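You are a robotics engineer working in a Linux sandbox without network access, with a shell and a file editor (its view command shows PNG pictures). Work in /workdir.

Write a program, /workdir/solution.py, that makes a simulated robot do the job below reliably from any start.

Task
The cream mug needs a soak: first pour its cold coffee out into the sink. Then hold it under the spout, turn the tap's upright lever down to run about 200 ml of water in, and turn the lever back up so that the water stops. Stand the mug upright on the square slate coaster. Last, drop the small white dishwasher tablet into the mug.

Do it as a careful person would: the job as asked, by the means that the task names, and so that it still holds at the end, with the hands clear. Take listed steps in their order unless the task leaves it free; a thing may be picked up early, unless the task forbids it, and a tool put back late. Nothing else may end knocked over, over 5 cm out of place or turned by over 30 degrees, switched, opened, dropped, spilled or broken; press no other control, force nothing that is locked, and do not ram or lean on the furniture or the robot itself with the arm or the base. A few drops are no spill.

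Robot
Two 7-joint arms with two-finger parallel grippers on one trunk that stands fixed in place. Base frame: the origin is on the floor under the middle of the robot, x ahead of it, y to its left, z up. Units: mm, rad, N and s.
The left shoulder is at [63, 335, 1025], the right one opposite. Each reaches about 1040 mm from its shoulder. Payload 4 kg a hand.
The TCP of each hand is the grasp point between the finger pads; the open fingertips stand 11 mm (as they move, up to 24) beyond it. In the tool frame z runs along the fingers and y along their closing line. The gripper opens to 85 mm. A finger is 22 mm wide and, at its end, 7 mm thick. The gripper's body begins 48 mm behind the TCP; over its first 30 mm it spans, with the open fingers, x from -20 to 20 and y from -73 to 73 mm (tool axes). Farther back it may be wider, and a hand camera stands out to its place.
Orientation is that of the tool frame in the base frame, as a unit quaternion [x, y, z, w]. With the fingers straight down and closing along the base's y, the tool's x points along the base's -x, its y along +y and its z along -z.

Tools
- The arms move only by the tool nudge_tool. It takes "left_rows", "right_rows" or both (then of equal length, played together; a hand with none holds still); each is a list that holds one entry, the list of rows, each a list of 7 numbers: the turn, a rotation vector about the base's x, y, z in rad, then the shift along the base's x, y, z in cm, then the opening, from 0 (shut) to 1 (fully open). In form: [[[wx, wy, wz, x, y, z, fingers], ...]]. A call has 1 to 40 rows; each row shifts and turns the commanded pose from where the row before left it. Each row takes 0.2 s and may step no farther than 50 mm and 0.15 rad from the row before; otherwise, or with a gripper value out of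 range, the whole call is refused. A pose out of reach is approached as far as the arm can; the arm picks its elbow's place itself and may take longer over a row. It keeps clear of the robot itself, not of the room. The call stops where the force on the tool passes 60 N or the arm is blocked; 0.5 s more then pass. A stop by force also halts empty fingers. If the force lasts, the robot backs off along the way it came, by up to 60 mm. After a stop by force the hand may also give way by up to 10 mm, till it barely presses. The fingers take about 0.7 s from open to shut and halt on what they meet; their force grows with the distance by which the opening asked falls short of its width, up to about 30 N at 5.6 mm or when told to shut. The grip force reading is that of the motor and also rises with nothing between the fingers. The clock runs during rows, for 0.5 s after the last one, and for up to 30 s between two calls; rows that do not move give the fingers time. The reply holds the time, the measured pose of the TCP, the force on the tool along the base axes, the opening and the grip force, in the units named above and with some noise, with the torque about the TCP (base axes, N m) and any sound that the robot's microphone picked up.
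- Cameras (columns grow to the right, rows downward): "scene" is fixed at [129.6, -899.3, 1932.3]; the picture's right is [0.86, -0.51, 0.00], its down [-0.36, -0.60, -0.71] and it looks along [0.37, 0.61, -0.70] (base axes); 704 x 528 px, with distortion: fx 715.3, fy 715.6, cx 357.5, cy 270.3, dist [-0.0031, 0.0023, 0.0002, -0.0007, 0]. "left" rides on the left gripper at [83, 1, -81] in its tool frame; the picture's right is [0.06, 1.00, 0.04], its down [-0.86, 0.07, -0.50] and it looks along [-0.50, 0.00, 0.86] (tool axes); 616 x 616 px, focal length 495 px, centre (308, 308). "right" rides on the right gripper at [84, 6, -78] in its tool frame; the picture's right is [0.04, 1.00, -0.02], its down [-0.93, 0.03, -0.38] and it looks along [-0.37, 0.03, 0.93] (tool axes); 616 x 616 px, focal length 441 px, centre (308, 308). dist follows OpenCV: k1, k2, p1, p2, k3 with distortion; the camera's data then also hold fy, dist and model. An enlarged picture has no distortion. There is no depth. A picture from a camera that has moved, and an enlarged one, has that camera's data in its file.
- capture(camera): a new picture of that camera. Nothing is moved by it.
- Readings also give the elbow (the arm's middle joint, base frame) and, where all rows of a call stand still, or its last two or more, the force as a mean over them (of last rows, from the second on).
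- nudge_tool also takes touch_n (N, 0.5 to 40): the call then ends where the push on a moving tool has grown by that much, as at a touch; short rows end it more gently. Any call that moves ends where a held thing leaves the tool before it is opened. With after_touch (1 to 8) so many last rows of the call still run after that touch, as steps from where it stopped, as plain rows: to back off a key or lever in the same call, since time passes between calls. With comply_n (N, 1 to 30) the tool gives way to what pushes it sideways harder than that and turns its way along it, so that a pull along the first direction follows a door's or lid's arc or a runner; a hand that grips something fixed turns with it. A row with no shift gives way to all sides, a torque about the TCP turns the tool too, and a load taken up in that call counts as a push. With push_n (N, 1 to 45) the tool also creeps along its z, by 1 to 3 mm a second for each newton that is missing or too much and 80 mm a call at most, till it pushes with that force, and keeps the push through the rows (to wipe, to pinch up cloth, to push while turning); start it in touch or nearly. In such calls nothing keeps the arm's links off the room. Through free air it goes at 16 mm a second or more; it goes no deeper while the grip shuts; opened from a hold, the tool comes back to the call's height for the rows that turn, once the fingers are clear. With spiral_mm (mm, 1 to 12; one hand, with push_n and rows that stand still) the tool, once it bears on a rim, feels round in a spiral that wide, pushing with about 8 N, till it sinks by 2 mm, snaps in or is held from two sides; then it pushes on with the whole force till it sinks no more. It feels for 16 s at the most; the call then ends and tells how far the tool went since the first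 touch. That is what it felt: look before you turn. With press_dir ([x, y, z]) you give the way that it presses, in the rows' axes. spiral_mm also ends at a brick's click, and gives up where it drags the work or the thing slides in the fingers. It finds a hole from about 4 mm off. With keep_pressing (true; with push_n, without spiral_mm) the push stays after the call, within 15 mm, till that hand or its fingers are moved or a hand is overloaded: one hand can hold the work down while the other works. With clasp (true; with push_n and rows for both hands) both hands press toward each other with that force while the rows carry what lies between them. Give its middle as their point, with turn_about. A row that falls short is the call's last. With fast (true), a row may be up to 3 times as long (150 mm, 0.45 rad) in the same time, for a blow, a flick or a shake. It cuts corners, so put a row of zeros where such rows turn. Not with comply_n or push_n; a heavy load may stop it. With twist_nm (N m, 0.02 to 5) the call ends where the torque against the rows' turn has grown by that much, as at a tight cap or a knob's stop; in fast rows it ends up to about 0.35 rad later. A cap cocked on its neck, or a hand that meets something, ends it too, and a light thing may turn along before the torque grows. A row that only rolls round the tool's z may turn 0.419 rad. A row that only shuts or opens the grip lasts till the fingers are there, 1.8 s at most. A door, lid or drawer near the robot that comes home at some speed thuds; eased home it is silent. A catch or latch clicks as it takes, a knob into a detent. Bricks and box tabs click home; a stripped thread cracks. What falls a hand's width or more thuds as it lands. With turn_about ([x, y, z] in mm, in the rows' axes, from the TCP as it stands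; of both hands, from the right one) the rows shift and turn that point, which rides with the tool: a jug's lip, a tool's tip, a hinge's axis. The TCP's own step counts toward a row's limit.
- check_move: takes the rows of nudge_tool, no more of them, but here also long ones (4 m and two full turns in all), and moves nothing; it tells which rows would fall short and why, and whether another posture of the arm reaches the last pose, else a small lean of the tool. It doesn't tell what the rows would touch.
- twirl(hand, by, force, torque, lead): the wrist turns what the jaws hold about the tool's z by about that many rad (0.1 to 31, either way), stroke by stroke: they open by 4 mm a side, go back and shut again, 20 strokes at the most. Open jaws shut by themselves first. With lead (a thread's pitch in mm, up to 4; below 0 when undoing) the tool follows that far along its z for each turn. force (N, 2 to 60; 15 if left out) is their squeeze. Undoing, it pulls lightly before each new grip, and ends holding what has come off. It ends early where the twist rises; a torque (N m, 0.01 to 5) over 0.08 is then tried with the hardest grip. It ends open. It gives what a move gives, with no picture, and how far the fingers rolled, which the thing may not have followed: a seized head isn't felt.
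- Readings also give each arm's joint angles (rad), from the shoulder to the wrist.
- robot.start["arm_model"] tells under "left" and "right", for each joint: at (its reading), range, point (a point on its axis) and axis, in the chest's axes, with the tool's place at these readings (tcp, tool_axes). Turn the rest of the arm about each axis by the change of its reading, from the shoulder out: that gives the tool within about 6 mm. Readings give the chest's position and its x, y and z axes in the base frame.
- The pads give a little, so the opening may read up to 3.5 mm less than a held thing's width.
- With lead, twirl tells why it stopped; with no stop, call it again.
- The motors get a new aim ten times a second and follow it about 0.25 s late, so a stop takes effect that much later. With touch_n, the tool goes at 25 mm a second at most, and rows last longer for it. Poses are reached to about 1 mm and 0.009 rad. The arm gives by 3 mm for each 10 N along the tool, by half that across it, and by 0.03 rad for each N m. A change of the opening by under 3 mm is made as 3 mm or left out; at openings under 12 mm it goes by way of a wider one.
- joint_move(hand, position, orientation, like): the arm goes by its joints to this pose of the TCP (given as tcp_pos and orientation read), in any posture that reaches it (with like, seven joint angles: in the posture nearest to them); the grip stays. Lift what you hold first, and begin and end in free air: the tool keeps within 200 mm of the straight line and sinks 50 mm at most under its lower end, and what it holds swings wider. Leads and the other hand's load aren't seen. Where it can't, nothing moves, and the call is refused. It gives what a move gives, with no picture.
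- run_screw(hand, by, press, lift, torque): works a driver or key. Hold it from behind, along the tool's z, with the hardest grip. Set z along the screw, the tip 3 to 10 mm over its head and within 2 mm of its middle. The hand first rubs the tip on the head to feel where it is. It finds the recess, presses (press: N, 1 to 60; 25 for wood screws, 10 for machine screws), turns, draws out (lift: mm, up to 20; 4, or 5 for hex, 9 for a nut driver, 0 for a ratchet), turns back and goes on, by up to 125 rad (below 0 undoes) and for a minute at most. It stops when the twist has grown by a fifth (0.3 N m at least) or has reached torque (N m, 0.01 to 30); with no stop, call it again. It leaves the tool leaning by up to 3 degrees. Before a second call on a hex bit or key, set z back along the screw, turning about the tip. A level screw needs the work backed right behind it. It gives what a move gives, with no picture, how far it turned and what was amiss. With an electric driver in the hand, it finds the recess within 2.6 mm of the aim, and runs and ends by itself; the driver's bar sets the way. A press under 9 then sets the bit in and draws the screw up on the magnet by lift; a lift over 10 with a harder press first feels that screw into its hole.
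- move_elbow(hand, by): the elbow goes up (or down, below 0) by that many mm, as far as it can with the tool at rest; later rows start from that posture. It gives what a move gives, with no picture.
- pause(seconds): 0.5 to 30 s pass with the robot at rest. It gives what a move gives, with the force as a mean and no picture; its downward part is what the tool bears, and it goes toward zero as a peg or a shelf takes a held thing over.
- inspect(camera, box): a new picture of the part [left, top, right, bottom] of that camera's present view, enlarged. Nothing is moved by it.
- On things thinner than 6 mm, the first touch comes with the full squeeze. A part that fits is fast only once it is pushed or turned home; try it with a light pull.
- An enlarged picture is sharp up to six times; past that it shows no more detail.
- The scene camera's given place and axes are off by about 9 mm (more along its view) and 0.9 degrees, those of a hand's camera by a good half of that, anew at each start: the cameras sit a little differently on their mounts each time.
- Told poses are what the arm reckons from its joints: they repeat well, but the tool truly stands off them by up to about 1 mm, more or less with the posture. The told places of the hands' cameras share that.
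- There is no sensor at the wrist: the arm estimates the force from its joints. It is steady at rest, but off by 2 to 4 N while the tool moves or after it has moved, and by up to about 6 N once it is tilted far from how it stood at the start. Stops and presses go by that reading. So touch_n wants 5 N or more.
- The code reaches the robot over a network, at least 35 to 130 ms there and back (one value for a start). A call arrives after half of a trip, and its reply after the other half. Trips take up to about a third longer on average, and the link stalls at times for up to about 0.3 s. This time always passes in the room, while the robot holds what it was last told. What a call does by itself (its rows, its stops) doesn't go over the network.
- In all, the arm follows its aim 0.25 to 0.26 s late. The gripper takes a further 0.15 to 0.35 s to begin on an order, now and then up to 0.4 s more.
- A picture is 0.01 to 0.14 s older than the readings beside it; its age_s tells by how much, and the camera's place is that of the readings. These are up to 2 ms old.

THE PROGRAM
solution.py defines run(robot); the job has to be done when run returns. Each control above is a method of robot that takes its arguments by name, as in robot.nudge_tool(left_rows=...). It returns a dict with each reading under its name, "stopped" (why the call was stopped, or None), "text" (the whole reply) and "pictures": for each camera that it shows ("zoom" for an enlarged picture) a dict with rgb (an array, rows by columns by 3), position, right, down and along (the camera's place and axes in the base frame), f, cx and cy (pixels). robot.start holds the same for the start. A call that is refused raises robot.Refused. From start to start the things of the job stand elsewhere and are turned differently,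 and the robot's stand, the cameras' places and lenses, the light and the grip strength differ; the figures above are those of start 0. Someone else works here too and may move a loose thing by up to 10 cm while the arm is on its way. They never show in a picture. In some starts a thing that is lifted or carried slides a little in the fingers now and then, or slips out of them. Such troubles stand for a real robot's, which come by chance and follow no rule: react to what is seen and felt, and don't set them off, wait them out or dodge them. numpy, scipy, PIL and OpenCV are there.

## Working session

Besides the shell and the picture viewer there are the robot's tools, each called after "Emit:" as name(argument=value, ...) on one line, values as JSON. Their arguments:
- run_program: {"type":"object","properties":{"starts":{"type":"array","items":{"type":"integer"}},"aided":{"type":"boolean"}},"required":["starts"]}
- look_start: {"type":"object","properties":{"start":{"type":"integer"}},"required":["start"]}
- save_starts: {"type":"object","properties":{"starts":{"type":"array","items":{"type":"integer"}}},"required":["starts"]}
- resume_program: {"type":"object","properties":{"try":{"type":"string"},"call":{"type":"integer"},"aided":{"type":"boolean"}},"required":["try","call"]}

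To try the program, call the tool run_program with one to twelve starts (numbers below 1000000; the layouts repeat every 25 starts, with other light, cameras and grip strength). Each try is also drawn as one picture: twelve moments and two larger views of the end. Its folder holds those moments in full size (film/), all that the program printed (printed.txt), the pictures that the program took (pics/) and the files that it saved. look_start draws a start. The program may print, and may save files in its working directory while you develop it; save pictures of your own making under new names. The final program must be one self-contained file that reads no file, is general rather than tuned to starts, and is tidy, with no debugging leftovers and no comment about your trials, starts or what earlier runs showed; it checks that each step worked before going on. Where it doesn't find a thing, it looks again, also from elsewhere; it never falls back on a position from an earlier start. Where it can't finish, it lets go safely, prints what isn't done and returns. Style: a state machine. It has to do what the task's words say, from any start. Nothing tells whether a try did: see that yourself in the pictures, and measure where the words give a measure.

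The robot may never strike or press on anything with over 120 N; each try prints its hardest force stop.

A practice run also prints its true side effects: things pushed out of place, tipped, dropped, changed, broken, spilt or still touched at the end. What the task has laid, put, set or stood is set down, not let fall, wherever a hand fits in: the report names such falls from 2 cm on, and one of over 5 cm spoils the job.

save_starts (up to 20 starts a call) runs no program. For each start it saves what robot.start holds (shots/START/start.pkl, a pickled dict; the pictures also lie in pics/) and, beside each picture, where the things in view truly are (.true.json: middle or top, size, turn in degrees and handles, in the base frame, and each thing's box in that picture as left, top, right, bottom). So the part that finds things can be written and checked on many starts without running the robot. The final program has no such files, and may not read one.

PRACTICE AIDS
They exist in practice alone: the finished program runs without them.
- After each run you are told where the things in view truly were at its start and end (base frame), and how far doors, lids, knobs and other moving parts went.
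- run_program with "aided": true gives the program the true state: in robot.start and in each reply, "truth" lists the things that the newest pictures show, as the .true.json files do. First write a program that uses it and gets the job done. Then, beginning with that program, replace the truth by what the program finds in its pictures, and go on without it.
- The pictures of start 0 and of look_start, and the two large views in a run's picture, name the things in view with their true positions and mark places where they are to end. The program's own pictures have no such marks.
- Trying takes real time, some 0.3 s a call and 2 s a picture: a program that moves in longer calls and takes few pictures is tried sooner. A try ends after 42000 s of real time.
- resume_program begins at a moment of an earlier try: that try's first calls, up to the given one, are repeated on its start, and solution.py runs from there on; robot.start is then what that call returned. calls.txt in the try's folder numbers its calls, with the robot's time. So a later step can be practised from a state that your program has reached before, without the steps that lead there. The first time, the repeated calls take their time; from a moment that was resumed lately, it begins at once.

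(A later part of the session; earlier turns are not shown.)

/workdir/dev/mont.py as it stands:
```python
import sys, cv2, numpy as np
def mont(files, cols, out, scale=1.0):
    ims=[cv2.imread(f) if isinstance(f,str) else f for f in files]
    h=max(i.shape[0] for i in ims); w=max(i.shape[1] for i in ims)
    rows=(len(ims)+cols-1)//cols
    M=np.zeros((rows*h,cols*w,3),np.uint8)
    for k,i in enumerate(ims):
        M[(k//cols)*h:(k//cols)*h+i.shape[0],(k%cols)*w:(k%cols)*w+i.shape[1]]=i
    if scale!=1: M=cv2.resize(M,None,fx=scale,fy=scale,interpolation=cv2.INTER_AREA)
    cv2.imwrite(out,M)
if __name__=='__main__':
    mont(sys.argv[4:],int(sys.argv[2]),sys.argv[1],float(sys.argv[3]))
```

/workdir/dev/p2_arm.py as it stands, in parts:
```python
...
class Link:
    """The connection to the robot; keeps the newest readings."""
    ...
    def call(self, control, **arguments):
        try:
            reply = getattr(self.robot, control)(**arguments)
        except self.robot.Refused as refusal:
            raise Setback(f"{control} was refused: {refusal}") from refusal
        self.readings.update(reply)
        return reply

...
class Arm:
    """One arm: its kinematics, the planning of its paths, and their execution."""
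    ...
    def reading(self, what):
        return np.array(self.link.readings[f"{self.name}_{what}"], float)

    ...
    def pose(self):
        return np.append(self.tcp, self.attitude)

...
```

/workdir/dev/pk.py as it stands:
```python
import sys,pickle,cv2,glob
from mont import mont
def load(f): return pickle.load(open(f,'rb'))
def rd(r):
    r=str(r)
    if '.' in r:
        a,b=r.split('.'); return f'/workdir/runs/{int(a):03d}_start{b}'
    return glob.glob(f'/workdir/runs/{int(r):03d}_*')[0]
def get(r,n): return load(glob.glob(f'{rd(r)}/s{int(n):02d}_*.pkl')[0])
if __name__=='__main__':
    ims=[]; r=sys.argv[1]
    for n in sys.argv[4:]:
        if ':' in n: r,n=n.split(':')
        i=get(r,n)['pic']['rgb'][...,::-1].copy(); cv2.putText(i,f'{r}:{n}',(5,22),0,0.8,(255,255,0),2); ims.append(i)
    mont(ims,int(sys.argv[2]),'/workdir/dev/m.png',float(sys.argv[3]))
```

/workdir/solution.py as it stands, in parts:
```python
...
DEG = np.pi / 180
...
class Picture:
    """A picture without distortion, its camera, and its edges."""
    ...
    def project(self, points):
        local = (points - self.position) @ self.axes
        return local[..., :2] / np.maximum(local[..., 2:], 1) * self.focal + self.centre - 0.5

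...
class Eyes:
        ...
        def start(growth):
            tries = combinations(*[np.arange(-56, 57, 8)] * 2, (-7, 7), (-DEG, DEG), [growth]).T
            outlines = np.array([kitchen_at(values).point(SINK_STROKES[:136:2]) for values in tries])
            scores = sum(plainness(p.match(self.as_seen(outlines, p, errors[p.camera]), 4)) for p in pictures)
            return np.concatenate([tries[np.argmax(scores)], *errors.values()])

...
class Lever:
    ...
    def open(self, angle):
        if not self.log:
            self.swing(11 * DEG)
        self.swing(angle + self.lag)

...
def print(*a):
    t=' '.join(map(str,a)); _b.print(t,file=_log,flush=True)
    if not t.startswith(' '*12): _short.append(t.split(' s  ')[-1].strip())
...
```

```bash
cd /workdir; grep -n "" runs/037_start157/log.txt | sed -n 30,130p | cut -c1-220; ls runs | tail -12
```

```text
30:               . mug True [(26, 0.84, array([-133., -582.,   -0.])), (-10, 0.28, array([-169., -570.,    0.]))]
31:               . snap 14 right pick_mug-watch_hold
32:               . inside 0.9 0.91 [-1.2  0.1  0.2] [-0.5  0.3] 90 1.0
33:               . snap 15 right pick_mug-watch_hold
34:               . inside 0.9 0.91 [-0.1  0.2  0. ] [0.2 0.1] 90 1.01
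35:               . snap 16 right pick_mug-watch_hold
36:               . inside 0.9 0.91 [ 0.3 -0.3 -0.1] [-0.1 -0.1] 90 1.0
37: 113.0 s  CARRY_MUG
38:               . snap 17 right carry_mug-watch_hold
39:               . inside 0.9 0.9 [-0.1  0.   0.1] [-0.   0.1] 84 1.01
40: 113.0 s  POUR
41:            over the bowl: right #0/40 at [-89.  11.  86.] az 10 pitch 10 err 1.6 q [ 1.   0.9 -0.   1.4 -0.  -0.5  0.1]
42:               . snap 18 right pour-watch_hold
43:               . inside 0.88 0.89 [ 0.7  0.1 -1.7] [0.2 0.2] 90 1.02
44:               . snap 19 right pour-watch_hold
45:               . inside 0.87 0.5 [-0.7 -0.5 -0.1] [-0.1  0. ] 0 -0.09
46: 143.4 s  CARRY_MUG
47:               . snap 20 right carry_mug-watch_hold
48:               . inside 0.86 0.48 [ 0.1 -0.1  0.2] [0.1 0. ] 0 -0.1
49: 143.4 s  SET_DOWN
50:               . snap 21 scene set_down-notice_moves
51:               . coaster True [(14, 0.97, array([  64., -296.,    6.])), (-3, 0.46, array([  21., -298.,    6.])), (-5, 0.4, array([  62., -256.,    6.]))]
52:               . tablet True [(17, 0.7, array([ -69., -283.,   16.])), (16, 0.68, array([ -70., -283.,   16.])), (6, 0.53, array([ -69., -288.,   36.])), (6, 0.52, array([ -68., -288.,   36.]))]
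53:            to stand the mug down: right #0/25 at [-248. -271.  115.] az 3 pitch 10 err 1.5 q [ 0.4  0.6 -0.1  1.9  0.5 -0.8 -0.2]
54:               . snap 22 right set_down-stand_mug-watch_hold
55:               . inside 0.88 0.55 [ 0.4  0.5 -0.1] [-0.1  0. ] 0 -0.04
56:               . snap 23 right set_down-stand_mug-notice_moves
57:               . snap 24 scene set_down-stand_mug-notice_moves
58:               . coaster True [(16, 0.97, array([  64., -297.,    6.])), (-3, 0.45, array([  21., -299.,    6.])), (-6, 0.42, array([  62., -256.,    6.]))]
59:               . tablet True [(17, 0.69, array([ -69., -283.,   16.])), (16, 0.68, array([ -70., -284.,   16.])), (6, 0.51, array([ -68., -288.,   36.])), (6, 0.51, array([ -68., -288.,   36.]))]
60:            !! 161.9 nudge_tool stopped in row 11 (right hand): the force on the tool changed by as much as was asked; the commanded pose now lies on the row's line, as far along as the tool got
61:               . snap 25 right set_down-see_mug
62:               . mug True [(-5, 0.37, array([-280., -277.,   -2.])), (-13, 0.27, array([-218., -279.,    2.]))]
63:               . mug False [(0, 0.2, array([-179.,  -90., -170.])), (-1, 0.44, array([-291., -274.,    1.]))]
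64: 164.6 s  PICK_MUG
65:               . snap 26 scene pick_mug-locate
66:               . mug False [(1, 0.47, array([ 85., 436.,  -0.])), (1, 0.46, array([   6.,  -69., -170.]))]
67:            !! 181.8 nudge_tool heard: crash
68:            to a viewpoint: right #0/20 at [-217. -362.  308.] az 1 pitch 40 err 1.7 q [ 0.1  0.7 -0.8  0.7  0.4  1.   0.2]
69:               . snap 27 right pick_mug-locate-scan-look_at
70:            to a viewpoint: right #0/20 at [-312. -338.  310.] az 0 pitch 50 err 0.3 q [ 0.   0.6 -0.9  0.8  0.3  1.2  0.2]
71:               . snap 28 right pick_mug-locate-scan-look_at
72:            to a viewpoint: right #0/20 at [-266. -466.  308.] az -26 pitch 40 err 1.4 q [ 0.1  0.6 -0.6  0.8  0.5  0.9 -0.2]
73:               . snap 29 right pick_mug-locate-scan-look_at
74:               . snap 30 scene pick_mug-locate
75:               . mug False [(3, 0.23, array([ 152., -764.,    0.])), (3, 0.23, array([ 122., -786.,    0.]))]
76:            to a viewpoint: right #0/20 at [-113. -345.  203.] az -14 pitch 30 err 1.5 q [ 0.4  0.8 -0.5  0.9  0.7  0.5 -0.4]
77:               . snap 31 right pick_mug-locate-scan-look_at
78:            to a viewpoint: right #0/20 at [-321. -562.  239.] az 2 pitch 40 err 1.8 q [-0.3  0.9 -1.2  0.7  0.4  1.1  0.6]
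79:               . snap 32 right pick_mug-locate-scan-look_at
80:            to a viewpoint: right #0/20 at [-264. -224.  237.] az -26 pitch 40 err 1.9 q [ 0.6  0.4 -0.5  1.3  0.9  0.8 -1. ]
81:               . snap 33 right pick_mug-locate-scan-look_at
82:               . snap 34 scene pick_mug-locate
83:               . mug False [(6, 0.28, array([ 156., -760.,   -0.])), (4, 0.19, array([ 113., -803.,    0.]))]
84:            to a viewpoint: right #0/20 at [-179.  -24.  256.] az 8 pitch 40 err 1.2 q [ 0.6  0.7 -0.8  0.9  0.8  0.8 -0.4]
85:               . snap 35 right pick_mug-locate-scan-look_at
86:            to a viewpoint: right #0/20 at [-278.  194.  267.] az 47 pitch 30 err 0.7 q [ 0.6  0.8 -1.2  1.2  0.6  0.6  0.1]
87:               . snap 36 right pick_mug-locate-scan-look_at
88:               . snap 37 scene pick_mug-locate
89:               . mug False [(0, 0.0, array([-318., -900.,    0.])), (0, 0.0, array([-312., -900.,    0.]))]
90:          the mug is not to be seen
91: 205.3 s  RECOVER
92:               . snap 38 scene recover-locate
93:               . mug False [(1, 0.46, array([   6.,  -69., -170.])), (0, 0.0, array([-318., -900.,    0.]))]
94:            to a viewpoint: right #0/20 at [-216. -362.  308.] az 1 pitch 40 err 1.8 q [ 0.1  0.7 -0.7  0.7  0.2  1.   0.3]
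95:               . snap 39 right recover-locate-scan-look_at
96:            to a viewpoint: right #0/20 at [-313. -338.  311.] az 0 pitch 50 err 1.1 q [ 0.   0.5 -0.8  0.9  0.2  1.2  0.2]
97:               . snap 40 right recover-locate-scan-look_at
98:            to a viewpoint: right #0/20 at [-264. -466.  307.] az -26 pitch 40 err 0.8 q [ 0.2  0.6 -0.5  0.8  0.4  0.9 -0.2]
99:               . snap 41 right recover-locate-scan-look_at
100:               . snap 42 scene recover-locate
101:               . mug False [(3, 0.21, array([ 123., -788.,    0.])), (3, 0.22, array([ 164., -762.,    0.]))]
102:            to a viewpoint: right #0/20 at [-114. -346.  205.] az -14 pitch 30 err 0.4 q [ 0.4  0.8 -0.4  0.9  0.6  0.4 -0.4]
103:               . snap 43 right recover-locate-scan-look_at
104:            to a viewpoint: right #0/20 at [-322. -563.  238.] az 2 pitch 40 err 0.7 q [-0.3  0.9 -1.1  0.7  0.3  1.1  0.6]
105:               . snap 44 right recover-locate-scan-look_at
106:            to a viewpoint: right #0/20 at [-263. -222.  238.] az -26 pitch 40 err 0.9 q [ 0.6  0.4 -0.4  1.3  0.8  0.8 -0.9]
107:               . snap 45 right recover-locate-scan-look_at
108:               . snap 46 scene recover-locate
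109:               . mug False [(7, 0.27, array([ 155., -760.,   -0.])), (6, 0.24, array([ 133., -769.,   -0.]))]
110:            to a viewpoint: right #0/20 at [-179.  -25.  255.] az 8 pitch 40 err 0.9 q [ 0.7  0.7 -0.7  0.9  0.7  0.8 -0.3]
111:               . snap 47 right recover-locate-scan-look_at
112:            to a viewpoint: right #0/20 at [-278.  194.  267.] az 47 pitch 30 err 0.7 q [ 0.6  0.7 -1.2  1.2  0.6  0.6  0.1]
113:               . snap 48 right recover-locate-scan-look_at
114:               . snap 49 scene recover-locate
115:               . mug False [(0, 0.0, array([-318., -900.,    0.])), (0, 0.0, array([-312., -900.,    0.]))]
116:          the mug is not to be seen
117: 242.5 s  RECOVER
118:               . snap 50 scene recover-locate
119:               . mug False [(1, 0.46, array([ 85., 436.,  -0.])), (1, 0.46, array([   7.,  -69., -170.]))]
120:            to a viewpoint: right #0/20 at [-217. -363.  307.] az 1 pitch 40 err 1.0 q [ 0.2  0.7 -0.6  0.7  0.2  1.   0.3]
121:               . snap 51 right recover-locate-scan-look_at
122:            to a viewpoint: right #0/20 at [-314. -338.  311.] az 0 pitch 50 err 1.2 q [ 0.1  0.5 -0.7  0.9  0.2  1.2  0.2]
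123:               . snap 52 right recover-locate-scan-look_at
124:            to a viewpoint: right #0/20 at [-264. -466.  307.] az -26 pitch 40 err 1.2 q [ 0.2  0.6 -0.4  0.8  0.3  0.9 -0.1]
125:               . snap 53 right recover-locate-scan-look_at
126:               . snap 54 scene recover-locate
127:               . mug False [(3, 0.23, array([ 121., -787.,    0.])), (3, 0.23, array([ 150., -765.,    0.]))]
128:            to a viewpoint: right #0/20 at [-114. -346.  206.] az -14 pitch 30 err 1.5 q [ 0.4  0.8 -0.3  0.9  0.5  0.4 -0.3]
129:               . snap 55 right recover-locate-scan-look_at
130:            to a viewpoint: right #0/20 at [-322. -563.  237.] az 2 pitch 40 err 1.6 q [-0.3  0.9 -1.   0.7  0.2  1.   0.7]
032_start172
033_start172
034_start172
035_start172
036_start172
037_start154
037_start156
037_start157
037_start158
037_start159
037_start160
037_start172
```

```bash
cd /workdir/dev; grep -n "class Mug" -A48 p1_base.py p3_vision.py | cut -c1-170; grep -n "def " p2_arm.py p3_vision.py
```

```text
p1_base.py:178:class Mug:
p1_base.py-179-    foot: np.ndarray    # middle of its underside
p1_base.py-180-    handle: float       # azimuth
p1_base.py-181-    scale: float
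p1_base.py-182-
p1_base.py-183-    RADIUS, BORE, HEIGHT, FLOOR = 39.0, 34.8, 95.0, 5.5
p1_base.py-184-    LIP, BEAD = 38.15, 2.1      # the lip is a ring of this radius and half thickness
p1_base.py-185-    HANDLE = ((44, 76), (56, 78), (67, 71), (72, 56), (67, 40), (56, 28), (45, 22))   # out from the axis, up
p1_base.py-186-
p1_base.py-187-    @property
p1_base.py-188-    def rim(self):
p1_base.py-189-        return self.foot + UP * self.HEIGHT * self.scale
p1_base.py-190-
p1_base.py-191-    @property
p1_base.py-192-    def radius(self):
p1_base.py-193-        return self.RADIUS * self.scale
p1_base.py-194-
p1_base.py-195-    def handle_points(self, azimuth):
p1_base.py-196-        """The handle's middle line, from the foot, for any array of azimuths."""
p1_base.py-197-        out, up = self.scale * np.array(self.HANDLE, float).T
p1_base.py-198-        return heading(np.asarray(azimuth))[..., None, :] * out[:, None] + UP * up[:, None]
p1_base.py-199-
p1_base.py-200-    def posts(self):
p1_base.py-201-        return [(self.rim, self.radius), (self.rim + self.scale * (60 * heading(self.handle) - 10 * UP), 18.0)]
p1_base.py-202-
p1_base.py-203-
p1_base.py-204-@dataclass
p1_base.py-205-class Block:
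p1_base.py-206-    """A box that lies flat on the worktop."""
p1_base.py-207-    top: np.ndarray     # middle of its upper face
p1_base.py-208-    yaw: float          # azimuth of its first side
p1_base.py-209-    size: np.ndarray
p1_base.py-210-
p1_base.py-211-    def posts(self):
p1_base.py-212-        return [(self.top, norm(self.size[:2]) / 2)]
p1_base.py-213-
p1_base.py-214-
p1_base.py-215-COASTER_SIZE = np.array([98.0, 98.0, 6.0])
p1_base.py-216-TABLET_SIZE = np.array([26.0, 36.0, 16.0])
p1_base.py-217-
p1_base.py-218-
p1_base.py-219-@dataclass
p1_base.py-220-class Obstacles:
p1_base.py-221-    kitchen: Kitchen
p1_base.py-222-    posts: list                 # loose things, as upright cylinders (top, radius)
p1_base.py-223-    balls: np.ndarray = None    # the other arm
p1_base.py-224-    margin: float = 28.0        # what paths are to keep from them all
p1_base.py-225-
p1_base.py-226-    def trimmed(self, by):
p2_arm.py:3:def hand_balls(opening):
p2_arm.py:14:def placed(pose, balls):
p2_arm.py:32:    def __init__(self, robot):
p2_arm.py:36:    def call(self, control, **arguments):
p2_arm.py:45:    def clock(self):
p2_arm.py:57:    def __init__(self, link, name):
p2_arm.py:73:    def reading(self, what):
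p2_arm.py:77:    def tcp(self):
p2_arm.py:81:    def axes(self):
p2_arm.py:85:    def pose(self):
p2_arm.py:89:    def opening(self):
p2_arm.py:92:    def bearing(self, position):
p2_arm.py:97:    def forward(self, angles):
p2_arm.py:108:    def jacobian(tcp, points, axes):
p2_arm.py:111:    def inverse(self, angles, pose, rounds=12):
p2_arm.py:127:    def high_elbow(self, poses):
p2_arm.py:136:    def moment(self, poses, elbows, mass):
p2_arm.py:143:    def overload(self, poses, mass):
p2_arm.py:146:    def drawn_in(self, pose, mass):
p2_arm.py:151:    def easy_posture(self, pose):
p2_arm.py:161:    def straight_wrist_pose(self, bearing, pitch, lean):
p2_arm.py:166:    def balls(self, poses, elbows, opening, load):
p2_arm.py:176:    def present_balls(self):
p2_arm.py:179:    def planned_balls(self, poses, opening=FULL_OPENING, load=NO_LOAD):
p2_arm.py:182:    def strain(self, poses, obstacles, opening=FULL_OPENING, load=NO_LOAD, braced=False):
p2_arm.py:204:    def between(self, start, end, swing, shares):
p2_arm.py:215:    def leg(self, start, end, pace, swing=False):
p2_arm.py:225:    def straight(self, poses, pace, start=None):
p2_arm.py:229:    def rehearse(self, poses, reserve=0.0):
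p2_arm.py:245:    def gaps(self, poses, obstacles, elbows):
p2_arm.py:248:    def is_clear(self, poses, obstacles, elbows=None, open_end=False):
p2_arm.py:260:    def exits(self, pose, obstacles):
p2_arm.py:270:    def detours(self, goal, obstacles, pace, thorough):
p2_arm.py:293:    def route(self, goal, obstacles, then=(), pace=BRISK, thorough=False, reserve=0.05):
p2_arm.py:309:    def can_go_on(self, path, then, obstacles, reserve=0.0):
p2_arm.py:319:    def slowed(self, path, poses, course, obstacles):
p2_arm.py:332:    def send(self, rows, **options):
p2_arm.py:336:    def follow(self, path, aim=None, **options):
p2_arm.py:361:    def run(self, path, aim=None):
p2_arm.py:366:    def go(self, *poses, pace=SMOOTH):
p2_arm.py:369:    def feel(self, pose, force):
p2_arm.py:373:    def set_opening(self, width):
p2_arm.py:378:    def open_to(self, width):
p2_arm.py:382:    def elbow_room(self, by):
p2_arm.py:396:    def move_elbow(self, by):
p2_arm.py:400:    def raise_elbow(self, tolerance):
p2_arm.py:405:    def brace(self, lowest):
p2_arm.py:409:    def unwind(self, pose, most_tilt=np.pi):
p3_vision.py:9:    def __init__(self, data, camera="scene"):
p3_vision.py:28:    def correct(self, error):
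p3_vision.py:32:    def project(self, points):
p3_vision.py:36:    def cast(self, pixels, height):
p3_vision.py:42:    def index(self, pixels):
p3_vision.py:46:    def sees(self, points):
p3_vision.py:49:    def without(self, bodies, free=None):
p3_vision.py:60:    def sample(image, pixels):
p3_vision.py:65:    def tone(self, points):
p3_vision.py:70:    def strokes(self, outline):
p3_vision.py:76:    def slack(self, length, points):
p3_vision.py:80:    def edge_map(self, slack):
p3_vision.py:97:    def match(self, outlines, slack):
p3_vision.py:103:    def nearest_edges(self, outline, reach):
p3_vision.py:118:def plainness(matches, least=0.5):
p3_vision.py:123:def median(values, axis=0):
p3_vision.py:128:def fit(pictures, outline, guess, spread, reaches=(6, 4, 2.5, 2), start=None):
p3_vision.py:136:        def misses(step):
p3_vision.py:151:def path_strokes(corners, parts=1):
p3_vision.py:158:def ring_strokes(count):
p3_vision.py:163:def tube_strokes(middle, radius, picture):
p3_vision.py:173:def hide(outline, hidden):
p3_vision.py:186:def fingertip(opening):
p3_vision.py:191:def pad_outline(opening):
p3_vision.py:201:def finger_bodies(opening):
p3_vision.py:213:def rounded_strokes(front, back, half_width, radius, height):
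p3_vision.py:228:def sink_outline(kitchen, picture):
p3_vision.py:235:def peaks(scores, count, size):
p3_vision.py:241:def find_sink(picture):
p3_vision.py:243:    def kitchen_at(values):
p3_vision.py:272:    def __init__(self, link, arms):
p3_vision.py:280:    def snap(self, camera):
p3_vision.py:295:    def as_seen(outline, picture, error):
p3_vision.py:300:    def pad_error(self, pictures):
p3_vision.py:308:    def measure_kitchen(self, pictures, guess):
p3_vision.py:313:        def kitchen_at(values):
p3_vision.py:317:        def outline(values, picture):
p3_vision.py:321:        def start(growth):
p3_vision.py:327:        def score(values):
p3_vision.py:341:    def align_scene(self, pictures, kitchen):
p3_vision.py:343:        def outline(error, picture):
p3_vision.py:346:        def score(error, slack=1):
p3_vision.py:360:def search_grid(kitchen, near, cell, level=0.0):
p3_vision.py:369:def is_open_worktop(kitchen, points):
p3_vision.py:375:def evidence(pictures, outline, middles, cell):
p3_vision.py:388:def behind_mug(points, foot, scale, picture):
p3_vision.py:396:def lip_outline(rims, axes, scale, picture, count):
p3_vision.py:404:def mug_outline(feet, scale, picture, count=40):
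p3_vision.py:414:def mug_bodies(mug):
p3_vision.py:420:def mug_tone(mug, picture):
p3_vision.py:424:def find_handle(pictures, mug, trust):
p3_vision.py:439:def find_mug(pictures, kitchen, near=None):
p3_vision.py:471:def level_outline(rim, axes, scale, heights, picture):
p3_vision.py:485:    def __init__(self, picture, scale, rim, axis, across):
p3_vision.py:490:    def place(self, shifts, tilts):
p3_vision.py:493:    def lip(self, values, _=None):
p3_vision.py:496:    def level(self, values, heights):
p3_vision.py:499:    def lip_score(self, lips, slack):
p3_vision.py:502:    def level_scores(self, values):
p3_vision.py:505:    def search(self, ranges, tilts):
p3_vision.py:513:    def tilted(self, values, tilt):
p3_vision.py:519:    def slipped(self):
p3_vision.py:531:    def inside(self, values, spread, reaches):
p3_vision.py:553:def look_into_standing(picture, mug):
p3_vision.py:559:def look_into_held(picture, scale, rim, axis, across):
p3_vision.py:565:def box_outline(tops, yaws, size, picture, parts):
p3_vision.py:579:def fit_box(pictures, grid, yaws, size, cell, count):
p3_vision.py:591:def surest(found, least):
p3_vision.py:596:def find_coaster(pictures, kitchen, near=None):
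p3_vision.py:613:def find_tablet(pictures, kitchen, near=None):
p3_vision.py:617:    def glow(feet):
p3_vision.py:637:def holds_tablet(picture, mug):
p3_vision.py:652:def post_bodies(posts, kitchen):
p3_vision.py:657:def find_kettle(pictures, kitchen):
p3_vision.py:671:def find_clutter(pictures, kitchen):
p3_vision.py:692:def lever_rods(kitchen, angles):
p3_vision.py:699:def find_lever(pictures, kitchen, most_angle):
p3_vision.py:711:def lever_turn(before, after, kitchen):
p3_vision.py:713:    def pattern(picture, angles):
```

```bash
cd /workdir/dev; python3 pk.py 37.157 3 0.7 12 13 14 22 25 26; sed -n 1,30p p2_arm.py; sed -n 328,427p p2_arm.py; sed -n 478,563p p3_vision.py
```

```text
# ------------------------------------------------------------------------------------ the arms

def hand_balls(opening):
    """Balls (x, y, z, radius) in the tool frame that cover the hand, but for its fingertips."""
    half = opening / 2
    paired = [(0, half + 7, -12, 12), (0, half + 20, -36, 15), (0, 57, -66, 16), (0, 50, -86, 16),
              (0, 26, -78, 23), (62, 32, -150, 22)]
    single = [(0, 0, -70, 24), (0, 0, -120, 39), (0, 0, -155, 40), (0, 0, -190, 40), (0, 0, -228, 40),
              (0, 0, -266, 46), (-39, 0, -97, 18), (-39, 0, -111, 18), (83, 0, -97, 23), (55, 0, -112, 13),
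              (62, 0, -150, 22)]
    return np.array(paired + [(x, -y, z, r) for x, y, z, r in paired] + single, float)


def placed(pose, balls):
    """Balls of the tool frame, taken to the base frame for any array of poses."""
    centres = from_tool(pose, balls[:, :3])
    return np.concatenate([centres, np.broadcast_to(balls[:, 3:], centres.shape[:-1] + (1,))], -1)


@dataclass
class Load:
    balls: np.ndarray   # in the tool frame
    mass: float         # kg, at the most


NO_LOAD = Load(np.zeros((0, 4)), 0.0)


class Link:
    """The connection to the robot; keeps the newest readings."""
        return [np.vstack(rows[end - len(leg):end]) for leg, end in zip(path, ends)]

    # Execution

    def send(self, rows, **options):
        rows = [[*map(float, row), float(self.grip)] for row in rows]
        return self.link.call("nudge_tool", **{f"{self.name}_rows": [rows]}, **options)

    def follow(self, path, aim=None, **options):
        """Runs a path, from the measured pose or else from the given last aim. Returns why it stopped early."""
        calls = []
        for leg in path:
            for part in np.array_split(leg, -(-len(leg) // 36)):
                if calls and len(calls[-1]) + len(part) <= 36:
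                    calls[-1] = np.vstack([calls[-1], part])
                else:
                    calls.append(part)
        for poses in calls:
            position, axes = (self.tcp, self.axes) if aim is None else (aim[:3], tool_axes(aim))
            axes = np.concatenate([axes[None], tool_axes(poses)])
            shifts = np.diff(np.vstack([position, poses[:, :3]]), axis=0)
            rows = np.hstack([turn_between(axes[:-1], axes[1:]), shifts / 10])
            parts = int(max(norm(rows[0, :3]) / 0.145, norm(rows[0, 3:]) / 4.8)) + 1
            stopped = self.send([rows[0] / parts] * parts + list(rows[1:]), **options)["stopped"]
            off = norm(poses[:, :3] - self.tcp) + 200 * norm(turn_between(axes[1:], self.axes))
            self.attitude = poses[np.argmin(off) if stopped else -1, 3:].copy()
            if stopped:
                return stopped
            if aim is None and off[-1] > 20:
                return "the hand fell short of its aim"
            aim = None if aim is None else poses[-1]
        return None

    def run(self, path, aim=None):
        stopped = self.follow(path, aim)
        if stopped:
            raise Setback(f"the {self.name} arm stopped: {stopped}")

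    def go(self, *poses, pace=SMOOTH):
        self.run(self.straight(poses, pace))

    def feel(self, pose, force):
        """Moves slowly toward the pose; returns why it ended early, as at a touch."""
        return self.follow(self.straight([pose], (4.0, 0.03)), touch_n=force)

    def set_opening(self, width):
        self.grip = float(np.clip(width / FULL_OPENING, 0, 1))
        self.send(np.zeros((1, 6)))
        return self.opening

    def open_to(self, width):
        if abs(self.opening - width) > 4:
            self.set_opening(width)

    def elbow_room(self, by):
        """How much of this rise or fall the elbow can make before a rolling joint nears its stop."""
        angles, room = self.reading("joint angles"), 0.0
        most, start = np.maximum(np.abs(angles) + 0.02, self.high[0] - 0.45), self.forward(angles)[2][3, 2]
        for _ in range(60):
            tcp, _, points, axes = self.forward(angles)
            idle = np.linalg.svd(self.jacobian(tcp, points, axes))[2][-1]
            rise = self.jacobian(points[3], points, axes)[2, :3] @ idle[:3]
            angles, elbow, _ = self.inverse(angles + 0.06 * np.sign(rise * by) * idle, self.pose)
            if abs(room) < abs(by) and np.any(np.abs(angles) > most):
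                return room
            room = elbow[2] - start
        return by

    def move_elbow(self, by):
        if abs(by) > 8:
            self.link.call("move_elbow", hand=self.name, by=float(by))

    def raise_elbow(self, tolerance):
        sag = self.high_elbow(self.pose)[0][2] - self.reading("elbow")[2]
        if sag > tolerance:
            self.move_elbow(self.elbow_room(sag))

    def brace(self, lowest):
        """Swings the elbow out sideways, which takes load off the shoulder at a long reach."""
        self.move_elbow(max(self.shoulder[2] + 10, lowest) - self.reading("elbow")[2])

    def unwind(self, pose, most_tilt=np.pi):
        """Goes by the joints to a pose in free air, in its easy posture; returns whether there was a way."""
        angles, posture = self.reading("joint angles"), self.easy_posture(pose)
        level = min(self.forward(between)[1][2] @ self.axes[2] for between in np.linspace(angles, posture, 12))
        if np.abs(posture - angles).max() < 0.6 and norm(pose[:3] - self.tcp) < 10:
            return True
        if level < np.cos(most_tilt):
            return False
        try:
            reply = self.link.call("joint_move", hand=self.name, position=pose[:3].tolist(), like=posture.tolist(),
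                                   orientation=Rotation.from_matrix(tool_axes(pose)).as_quat().tolist())
        except Setback:
            return False
        if reply["stopped"]:
            raise Setback(f"the {self.name} arm stopped: {reply['stopped']}")
        self.attitude = pose[3:].copy()
        return True


    return hide(rim + edge, norm(at_mouth).max(-1) > scale * Mug.BORE)


class Mouth:
    """A mug's mouth in a picture. `values` are a shift and two tilts from where it is thought to be, and a level."""
    HEIGHTS = np.arange(Mug.FLOOR - 3, Mug.HEIGHT - 8)

    def __init__(self, picture, scale, rim, axis, across):
        side = unit(np.cross(across, axis))
        self.picture, self.scale, self.rim, self.slack = picture, scale, rim, picture.slack(1, rim)
        self.axes = np.column_stack([side, np.cross(axis, side), axis])

    def place(self, shifts, tilts):
        return self.rim + shifts @ self.axes.T, self.axes @ rotation((*tilts, 0)), self.scale

    def lip(self, values, _=None):
        return lip_outline(*self.place(values[:3], values[3:5]), self.picture, 64)

    def level(self, values, heights):
        return level_outline(*self.place(values[:3], values[3:5]), heights, self.picture)

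    def lip_score(self, lips, slack):
        return plainness(self.picture.match(lips, slack), 0.17)

    def level_scores(self, values):
        return plainness(self.picture.match(self.level(values, self.HEIGHTS), min(self.slack, 4)), 0.3)

    def search(self, ranges, tilts):
        """The shift within these ranges, and the tilt among these, that show the lip best."""
        shifts = combinations(*ranges).T
        scores = np.array([self.lip_score(lip_outline(*self.place(shifts, (0, tilt)), self.picture, 32), self.slack)
                           - 0.003 * norm(shifts) - 0.2 * abs(tilt) for tilt in tilts])
        i, j = np.unravel_index(np.argmax(scores), scores.shape)
        return np.array([*shifts[j], 0, tilts[i]])

    def tilted(self, values, tilt):
        """The lip fitted anew with another tilt."""
        far = self.scale * Mug.LIP * np.array([1.0, 0, 0])
        shift = values[:3] + (rotation((0, values[4], 0)) - rotation((0, tilt, 0))) @ far
        return fit([self.picture], self.lip, (*shift, 0, tilt), (3, 1, 3, 0.01, 1e-4), (8, 5, 3))

    def slipped(self):
        """Where a held mug has slid and tilted to. The lip's far side alone tells a tilt poorly, so the level helps."""
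        found = self.search((np.arange(-24, 25, 1.5), (-1.5, 0, 1.5), np.arange(-48, 10, 2)), (-12 * DEG, 0, 12 * DEG))
        tries = [self.tilted(found, found[4])]
        for step in (-2 * DEG, 2 * DEG):
            values = tries[0]
            for tilt in np.arange(found[4] + step, 12.5 * step, step):
                values = self.tilted(values, tilt)
                tries.append(values)
        return max(tries, key=lambda values: self.lip_score(self.lip(values), 3) + self.level_scores(values).max()
                   - 0.002 * norm(values[:3]) - 0.5 * abs(values[4]))

    def inside(self, values, spread, reaches):
        """Finds the level in a mug whose lip lies about at these values."""
        rim, axes, _ = self.place(values[:3], values[3:5])
        if self.lip_score(self.lip(values), 3) < 0.4:
            note('no lip') #DBG
            return Inside(self.rim, self.axes[:, 2])
        scores = self.level_scores(values)
        if scores.max() < 0.35:
            note('no level') #DBG
            return Inside(rim, axes[:, 2])
        # Under water the floor's edge shows too, and seems raised: the liquid's edge is the highest plain one.
        height = max(self.HEIGHTS[i] for i, in peaks(scores, 3, 9) if scores[i] >= 0.8 * scores.max())
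        values = fit([self.picture], lambda values, _: np.vstack([self.lip(values), self.level(values, values[5])]),
                     (*values, height), spread, reaches)
        rim, axes, _ = self.place(values[:3], values[3:5])
        edge, middle = self.level(values, values[5]).mean(1), rim + self.scale * (values[5] - Mug.HEIGHT) * axes[:, 2]
        darkness = median(self.picture.tone(edge + 5 * UP) - self.picture.tone(0.85 * edge + 0.15 * middle))[0]
        volume = max(values[5] - Mug.FLOOR, 0) * np.pi * Mug.BORE ** 2 * self.scale ** 3 / 1000
        note('inside', round(self.lip_score(self.lip(values), 3), 2), round(scores.max(), 2), values[:3], values[3:5] / DEG, round(volume), round(darkness, 2)); Mouth.dbg = [self.lip(values), self.level(values, values[5])] #DBG
        return Inside(rim, axes[:, 2], volume, darkness > 0.5)


def look_into_standing(picture, mug):
    mouth, spread = Mouth(picture, mug.scale, mug.rim, UP, picture.axes[:, 0]), (1.5, 1.5, 1.5, 0.002, 0.002, 2)
    values = fit([picture], mouth.lip, mouth.search([np.linspace(-2, 2, 5)] * 3, [0]), spread[:5], (3, 2))
    return mouth.inside(values, spread, (2, 2))


def look_into_held(picture, scale, rim, axis, across):
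    """A held mug can slide between the pads and tilt about their line, `across`."""
    mouth = Mouth(picture.without([], picture.whole), scale, rim, axis, across)
    return mouth.inside(mouth.slipped(), (2, 0.7, 2, 0.01, 0.02, 2), (5, 4, 3))
```

View /workdir/dev/m.png

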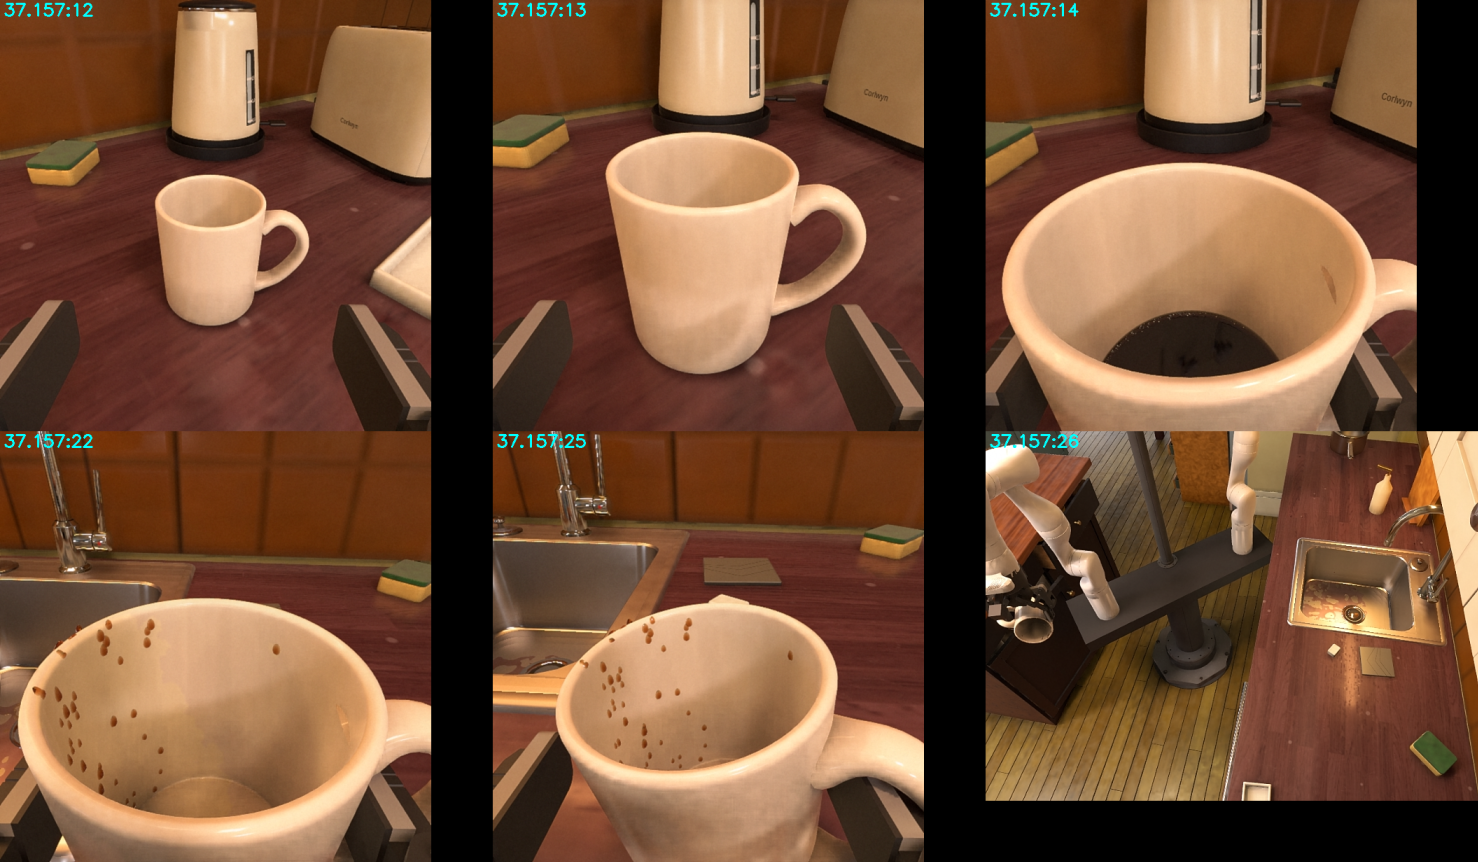

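```bash
cd /workdir/dev; cat > r4.py <<'EOF'
import pickle,glob,numpy as np,sys
st=pickle.load(open('/workdir/runs/037_start157/start.pkl','rb'))
src=''.join(open(f'/workdir/dev/{p}.py').read() for p in ['p1_base','p2_arm','p3_vision','p4_plan'])
open('/workdir/solution.py','w').write(src+f'''
def note(*a): print('    ',*a)
def run(robot):
    np.set_printoptions(precision=2,suppress=True)
    L=Link(robot); L.readings['arm_model']={st['arm_model']!r}; a=Arm(L,'right'); a.grip=0
    def look(t=''):
        L.call('capture',camera='right'); print(t,round(L.clock,1),a.tcp,a.pose[3:]/DEG,a.reading('wrist_force'),a.reading('torque'),a.opening)
    def zoom():
        p=Picture(L.call('capture',camera='scene')['pictures']['scene']); x,y=p.project(a.tcp)
        L.call('inspect',camera='scene',box=[int(x-60),int(y-50),int(x+70),int(y+50)])
    {sys.argv[1]}
''')
EOF
sed -n 50,95p p2_arm.py
python3 r4.py "look('held'); zoom(); a.set_opening(85); look('open'); zoom(); p=a.pose
    for b in (6,12,20,30,45): a.go(moved(p,back=b),pace=(18.0,0.1)); look(b)
    zoom()"
```

```text
    """One arm: its kinematics, the planning of its paths, and their execution."""
    UPPER, FORE, HAND = 420.8, 314.4, 309.5
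    BORNE = (4.97, 2.99, 1.03)      # kg that weigh on the end of each of these links
    STRENGTH = 3340.0               # kg mm that the shoulder holds up without sagging
    STEADY = 0.25                   # rad to keep off the singular posture with upper arm upright and wrist straight
    BRISK, SMOOTH, SLOW = (42.0, 0.13), (24.0, 0.08), (10.0, 0.05)      # most shift and turn in a row

    def __init__(self, link, name):
        self.link, self.name = link, name
        self.side = 1 if name == "left" else -1
        model = link.readings["arm_model"][name]
        chest, axes = np.array(link.readings["chest position"]), np.array(link.readings["chest axes"])
        self.model_angles = np.array(model["at"])
        self.low, self.high = np.array(model["range"]).T
        self.joint_points = chest + np.array(model["point"]) @ axes
        self.joint_axes = unit(np.array(model["axis"]) @ axes)
        self.model_tcp = chest + np.array(model["tcp"]) @ axes
        self.model_tool = (np.array(model["tool_axes"]) @ axes).T
        self.shoulder = np.append(self.joint_points[0, :2], self.joint_points[1, 2])
        self.attitude = np.array([azimuth_of(self.axes[:, 0] + self.axes[:, 2]), np.arcsin(-self.axes[2, 2]), 0.0])
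        self.grip = 1.0
        self.load = NO_LOAD

    def reading(self, what):
        return np.array(self.link.readings[f"{self.name}_{what}"], float)

    @property
    def tcp(self):
        return self.reading("tcp_pos")

    @property
    def axes(self):
        return np.clip(Rotation.from_quat(self.reading("orientation")).as_matrix(), -1, 1)

    @property
    def pose(self):
        return np.append(self.tcp, self.attitude)

    @property
    def opening(self):
        return float(self.reading("opening"))

    def bearing(self, position):
        return azimuth_of(position[..., :3] - self.shoulder)

    # Kinematics
```

Emit:
resume_program(try="037_start157", call=62)

```text
start 157: the program ran to its end; ended at 169 s after 19 calls; force stops 0; side effects: mug is still touched; picture: runs/038_start157/film.png
truly, at the start (base frame, mm): mug middle [956.0, -59.0, 978.0], turned -84.0 degrees; sink bowl middle [610.0, 468.0, 767.0], turned -43.0 degrees; slate coaster middle [876.0, 304.0, 933.0], turned -128.0 degrees; dishwasher tablet middle [774.0, 216.0, 938.0], turned -165.0 degrees
truly, at the end (base frame, mm): mug middle [628.0, 51.0, 981.0], turned -66.0 degrees; sink bowl middle [610.0, 468.0, 767.0], turned -43.0 degrees; slate coaster middle [876.0, 304.0, 933.0], turned -128.0 degrees; dishwasher tablet middle [774.0, 216.0, 938.0], turned -165.0 degrees; soap pump middle [328.0, 821.0, 1118.0], slid to -0.0 (shut 0.0, open 14.0); soap bottle middle [345.0, 828.0, 1013.0], turned -68.0 degrees; saucepan lid middle [-90.0, 1054.0, 1048.0], turned -43.0 degrees; saucepan middle [-27.0, 995.0, 980.0], turned -43.0 degrees
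truly, parts that move: soap pump slides from 0 (shut) to 14 (open) mm: -0 at the start, -0 to -0 on the way, -0 at the end; tap spout turns from 0 (shut) to 60 (open) degrees: 0 at the start, 0 to 0 on the way, 0 at the end; dishwasher power button slides from 0 (shut) to 2 (open) mm: -0 at the start, -0 to -0 on the way, -0 at the end; dishwasher start button slides from 0 (shut) to 2 (open) mm: -0 at the start, -0 to -0 on the way, -0 at the end; tap lever turns from 0 (shut) to 40 (open) degrees: 0 at the start, 0 to 0 on the way, 0 at the end
held 161.9 [636.8  90.6 989.7] [49.43  9.95  0.  ] [ 3.2  2.6 -5.3] [ 0.22 -0.3  -0.11] 79.7
open 163.1 [636.9  90.6 989.3] [49.43  9.95  0.  ] [ 1.6  2.8 -5.1] [ 0.26 -0.4  -0.36] 85.2
6 164.2 [633.   86.  989.7] [49.43  9.95  0.  ] [ 2.3  2.7 -5.9] [ 0.11 -0.35 -0.21] 85.2
12 165.2 [629.2  81.7 991.4] [49.43  9.95  0.  ] [ 3.2  3.3 -5.2] [ 0.12 -0.04 -0.14] 85.2
20 166.2 [624.3  75.  994.3] [49.43  9.95  0.  ] [ 2.8  0.6 -5.5] [ 0.25 -0.32 -0.23] 85.2
30 167.3 [617.1  69.8 993.2] [49.43  9.95  0.  ] [ 1.8  2.9 -4.6] [ 0.12 -0.32 -0.3 ] 85.2
45 168.5 [608.5  56.5 997.5] [49.43  9.95  0.  ] [ 2.9  2.9 -5.2] [ 0.08 -0.14 -0.21] 85.2
```

```bash
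cd /workdir/dev; ls ../runs/038_start157/pics; python3 -c "
import glob,cv2
from mont import mont
ims=[]
for f in sorted(glob.glob('/workdir/runs/038_start157/pics/*.png')):
    i=cv2.imread(f)
    if 'scene' in f: continue
    i=cv2.resize(i,(616,616*i.shape[0]//i.shape[1])); cv2.putText(i,f.split('/')[-1],(5,22),0,0.8,(255,255,0),2); ims.append(i)
mont(ims,4,'m.png',0.7)"; cat ../runs/038_start157/calls.txt | tail -20; grep -n "inside\|mug True" ../runs/037_start157/log.txt | head; grep -n kitchen ../runs/037_start157/log.txt
```

```text
083_right.json
083_right.png
084_scene.json
084_scene.png
085_zoom.json
085_zoom.png
087_right.json
087_right.png
088_scene.json
088_scene.png
089_zoom.json
089_zoom.png
091_right.json
091_right.png
093_right.json
093_right.png
095_right.json
095_right.png
097_right.json
097_right.png
099_right.json
099_right.png
100_scene.json
100_scene.png
101_zoom.json
101_zoom.png
62 161.9 s nudge_tool
63 162.0 s capture
64 162.0 s capture
65 162.1 s inspect
66 163.1 s nudge_tool
67 163.1 s capture
68 163.2 s capture
69 163.3 s inspect
70 164.2 s nudge_tool
71 164.3 s capture
72 165.2 s nudge_tool
73 165.3 s capture
74 166.2 s nudge_tool
75 166.3 s capture
76 167.3 s nudge_tool
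77 167.3 s capture
78 168.5 s nudge_tool
79 168.5 s capture
80 168.6 s capture
81 168.7 s inspect
28:               . mug True [(29, 0.84, array([-133., -582.,    1.])), (-19, 0.2, array([-110., -607.,   -0.]))]
30:               . mug True [(26, 0.84, array([-133., -582.,   -0.])), (-10, 0.28, array([-169., -570.,    0.]))]
32:               . inside 0.9 0.91 [-1.2  0.1  0.2] [-0.5  0.3] 90 1.0
34:               . inside 0.9 0.91 [-0.1  0.2  0. ] [0.2 0.1] 90 1.01
36:               . inside 0.9 0.91 [ 0.3 -0.3 -0.1] [-0.1 -0.1] 90 1.0
39:               . inside 0.9 0.9 [-0.1  0.   0.1] [-0.   0.1] 84 1.01
43:               . inside 0.88 0.89 [ 0.7  0.1 -1.7] [0.2 0.2] 90 1.02
45:               . inside 0.87 0.5 [-0.7 -0.5 -0.1] [-0.1  0. ] 0 -0.09
48:               . inside 0.86 0.48 [ 0.1 -0.1  0.2] [0.1 0. ] 0 -0.1
55:               . inside 0.88 0.55 [ 0.4  0.5 -0.1] [-0.1  0. ] 0 -0.04
15:               . kitchen [0.79, 0.81, 0.83, 0.82, 0.83, 0.86, 0.83, 0.87] [-6.8 -9.4 -4.9 -0.  -0.   2.2 -2.7  4.5  0.   0.   0.   1.6  5.1  4.   0.  -0.   0. ]
170:               . kitchen [608.3 467.3 929.3] 47.09413004169336 1.027787925346914
```

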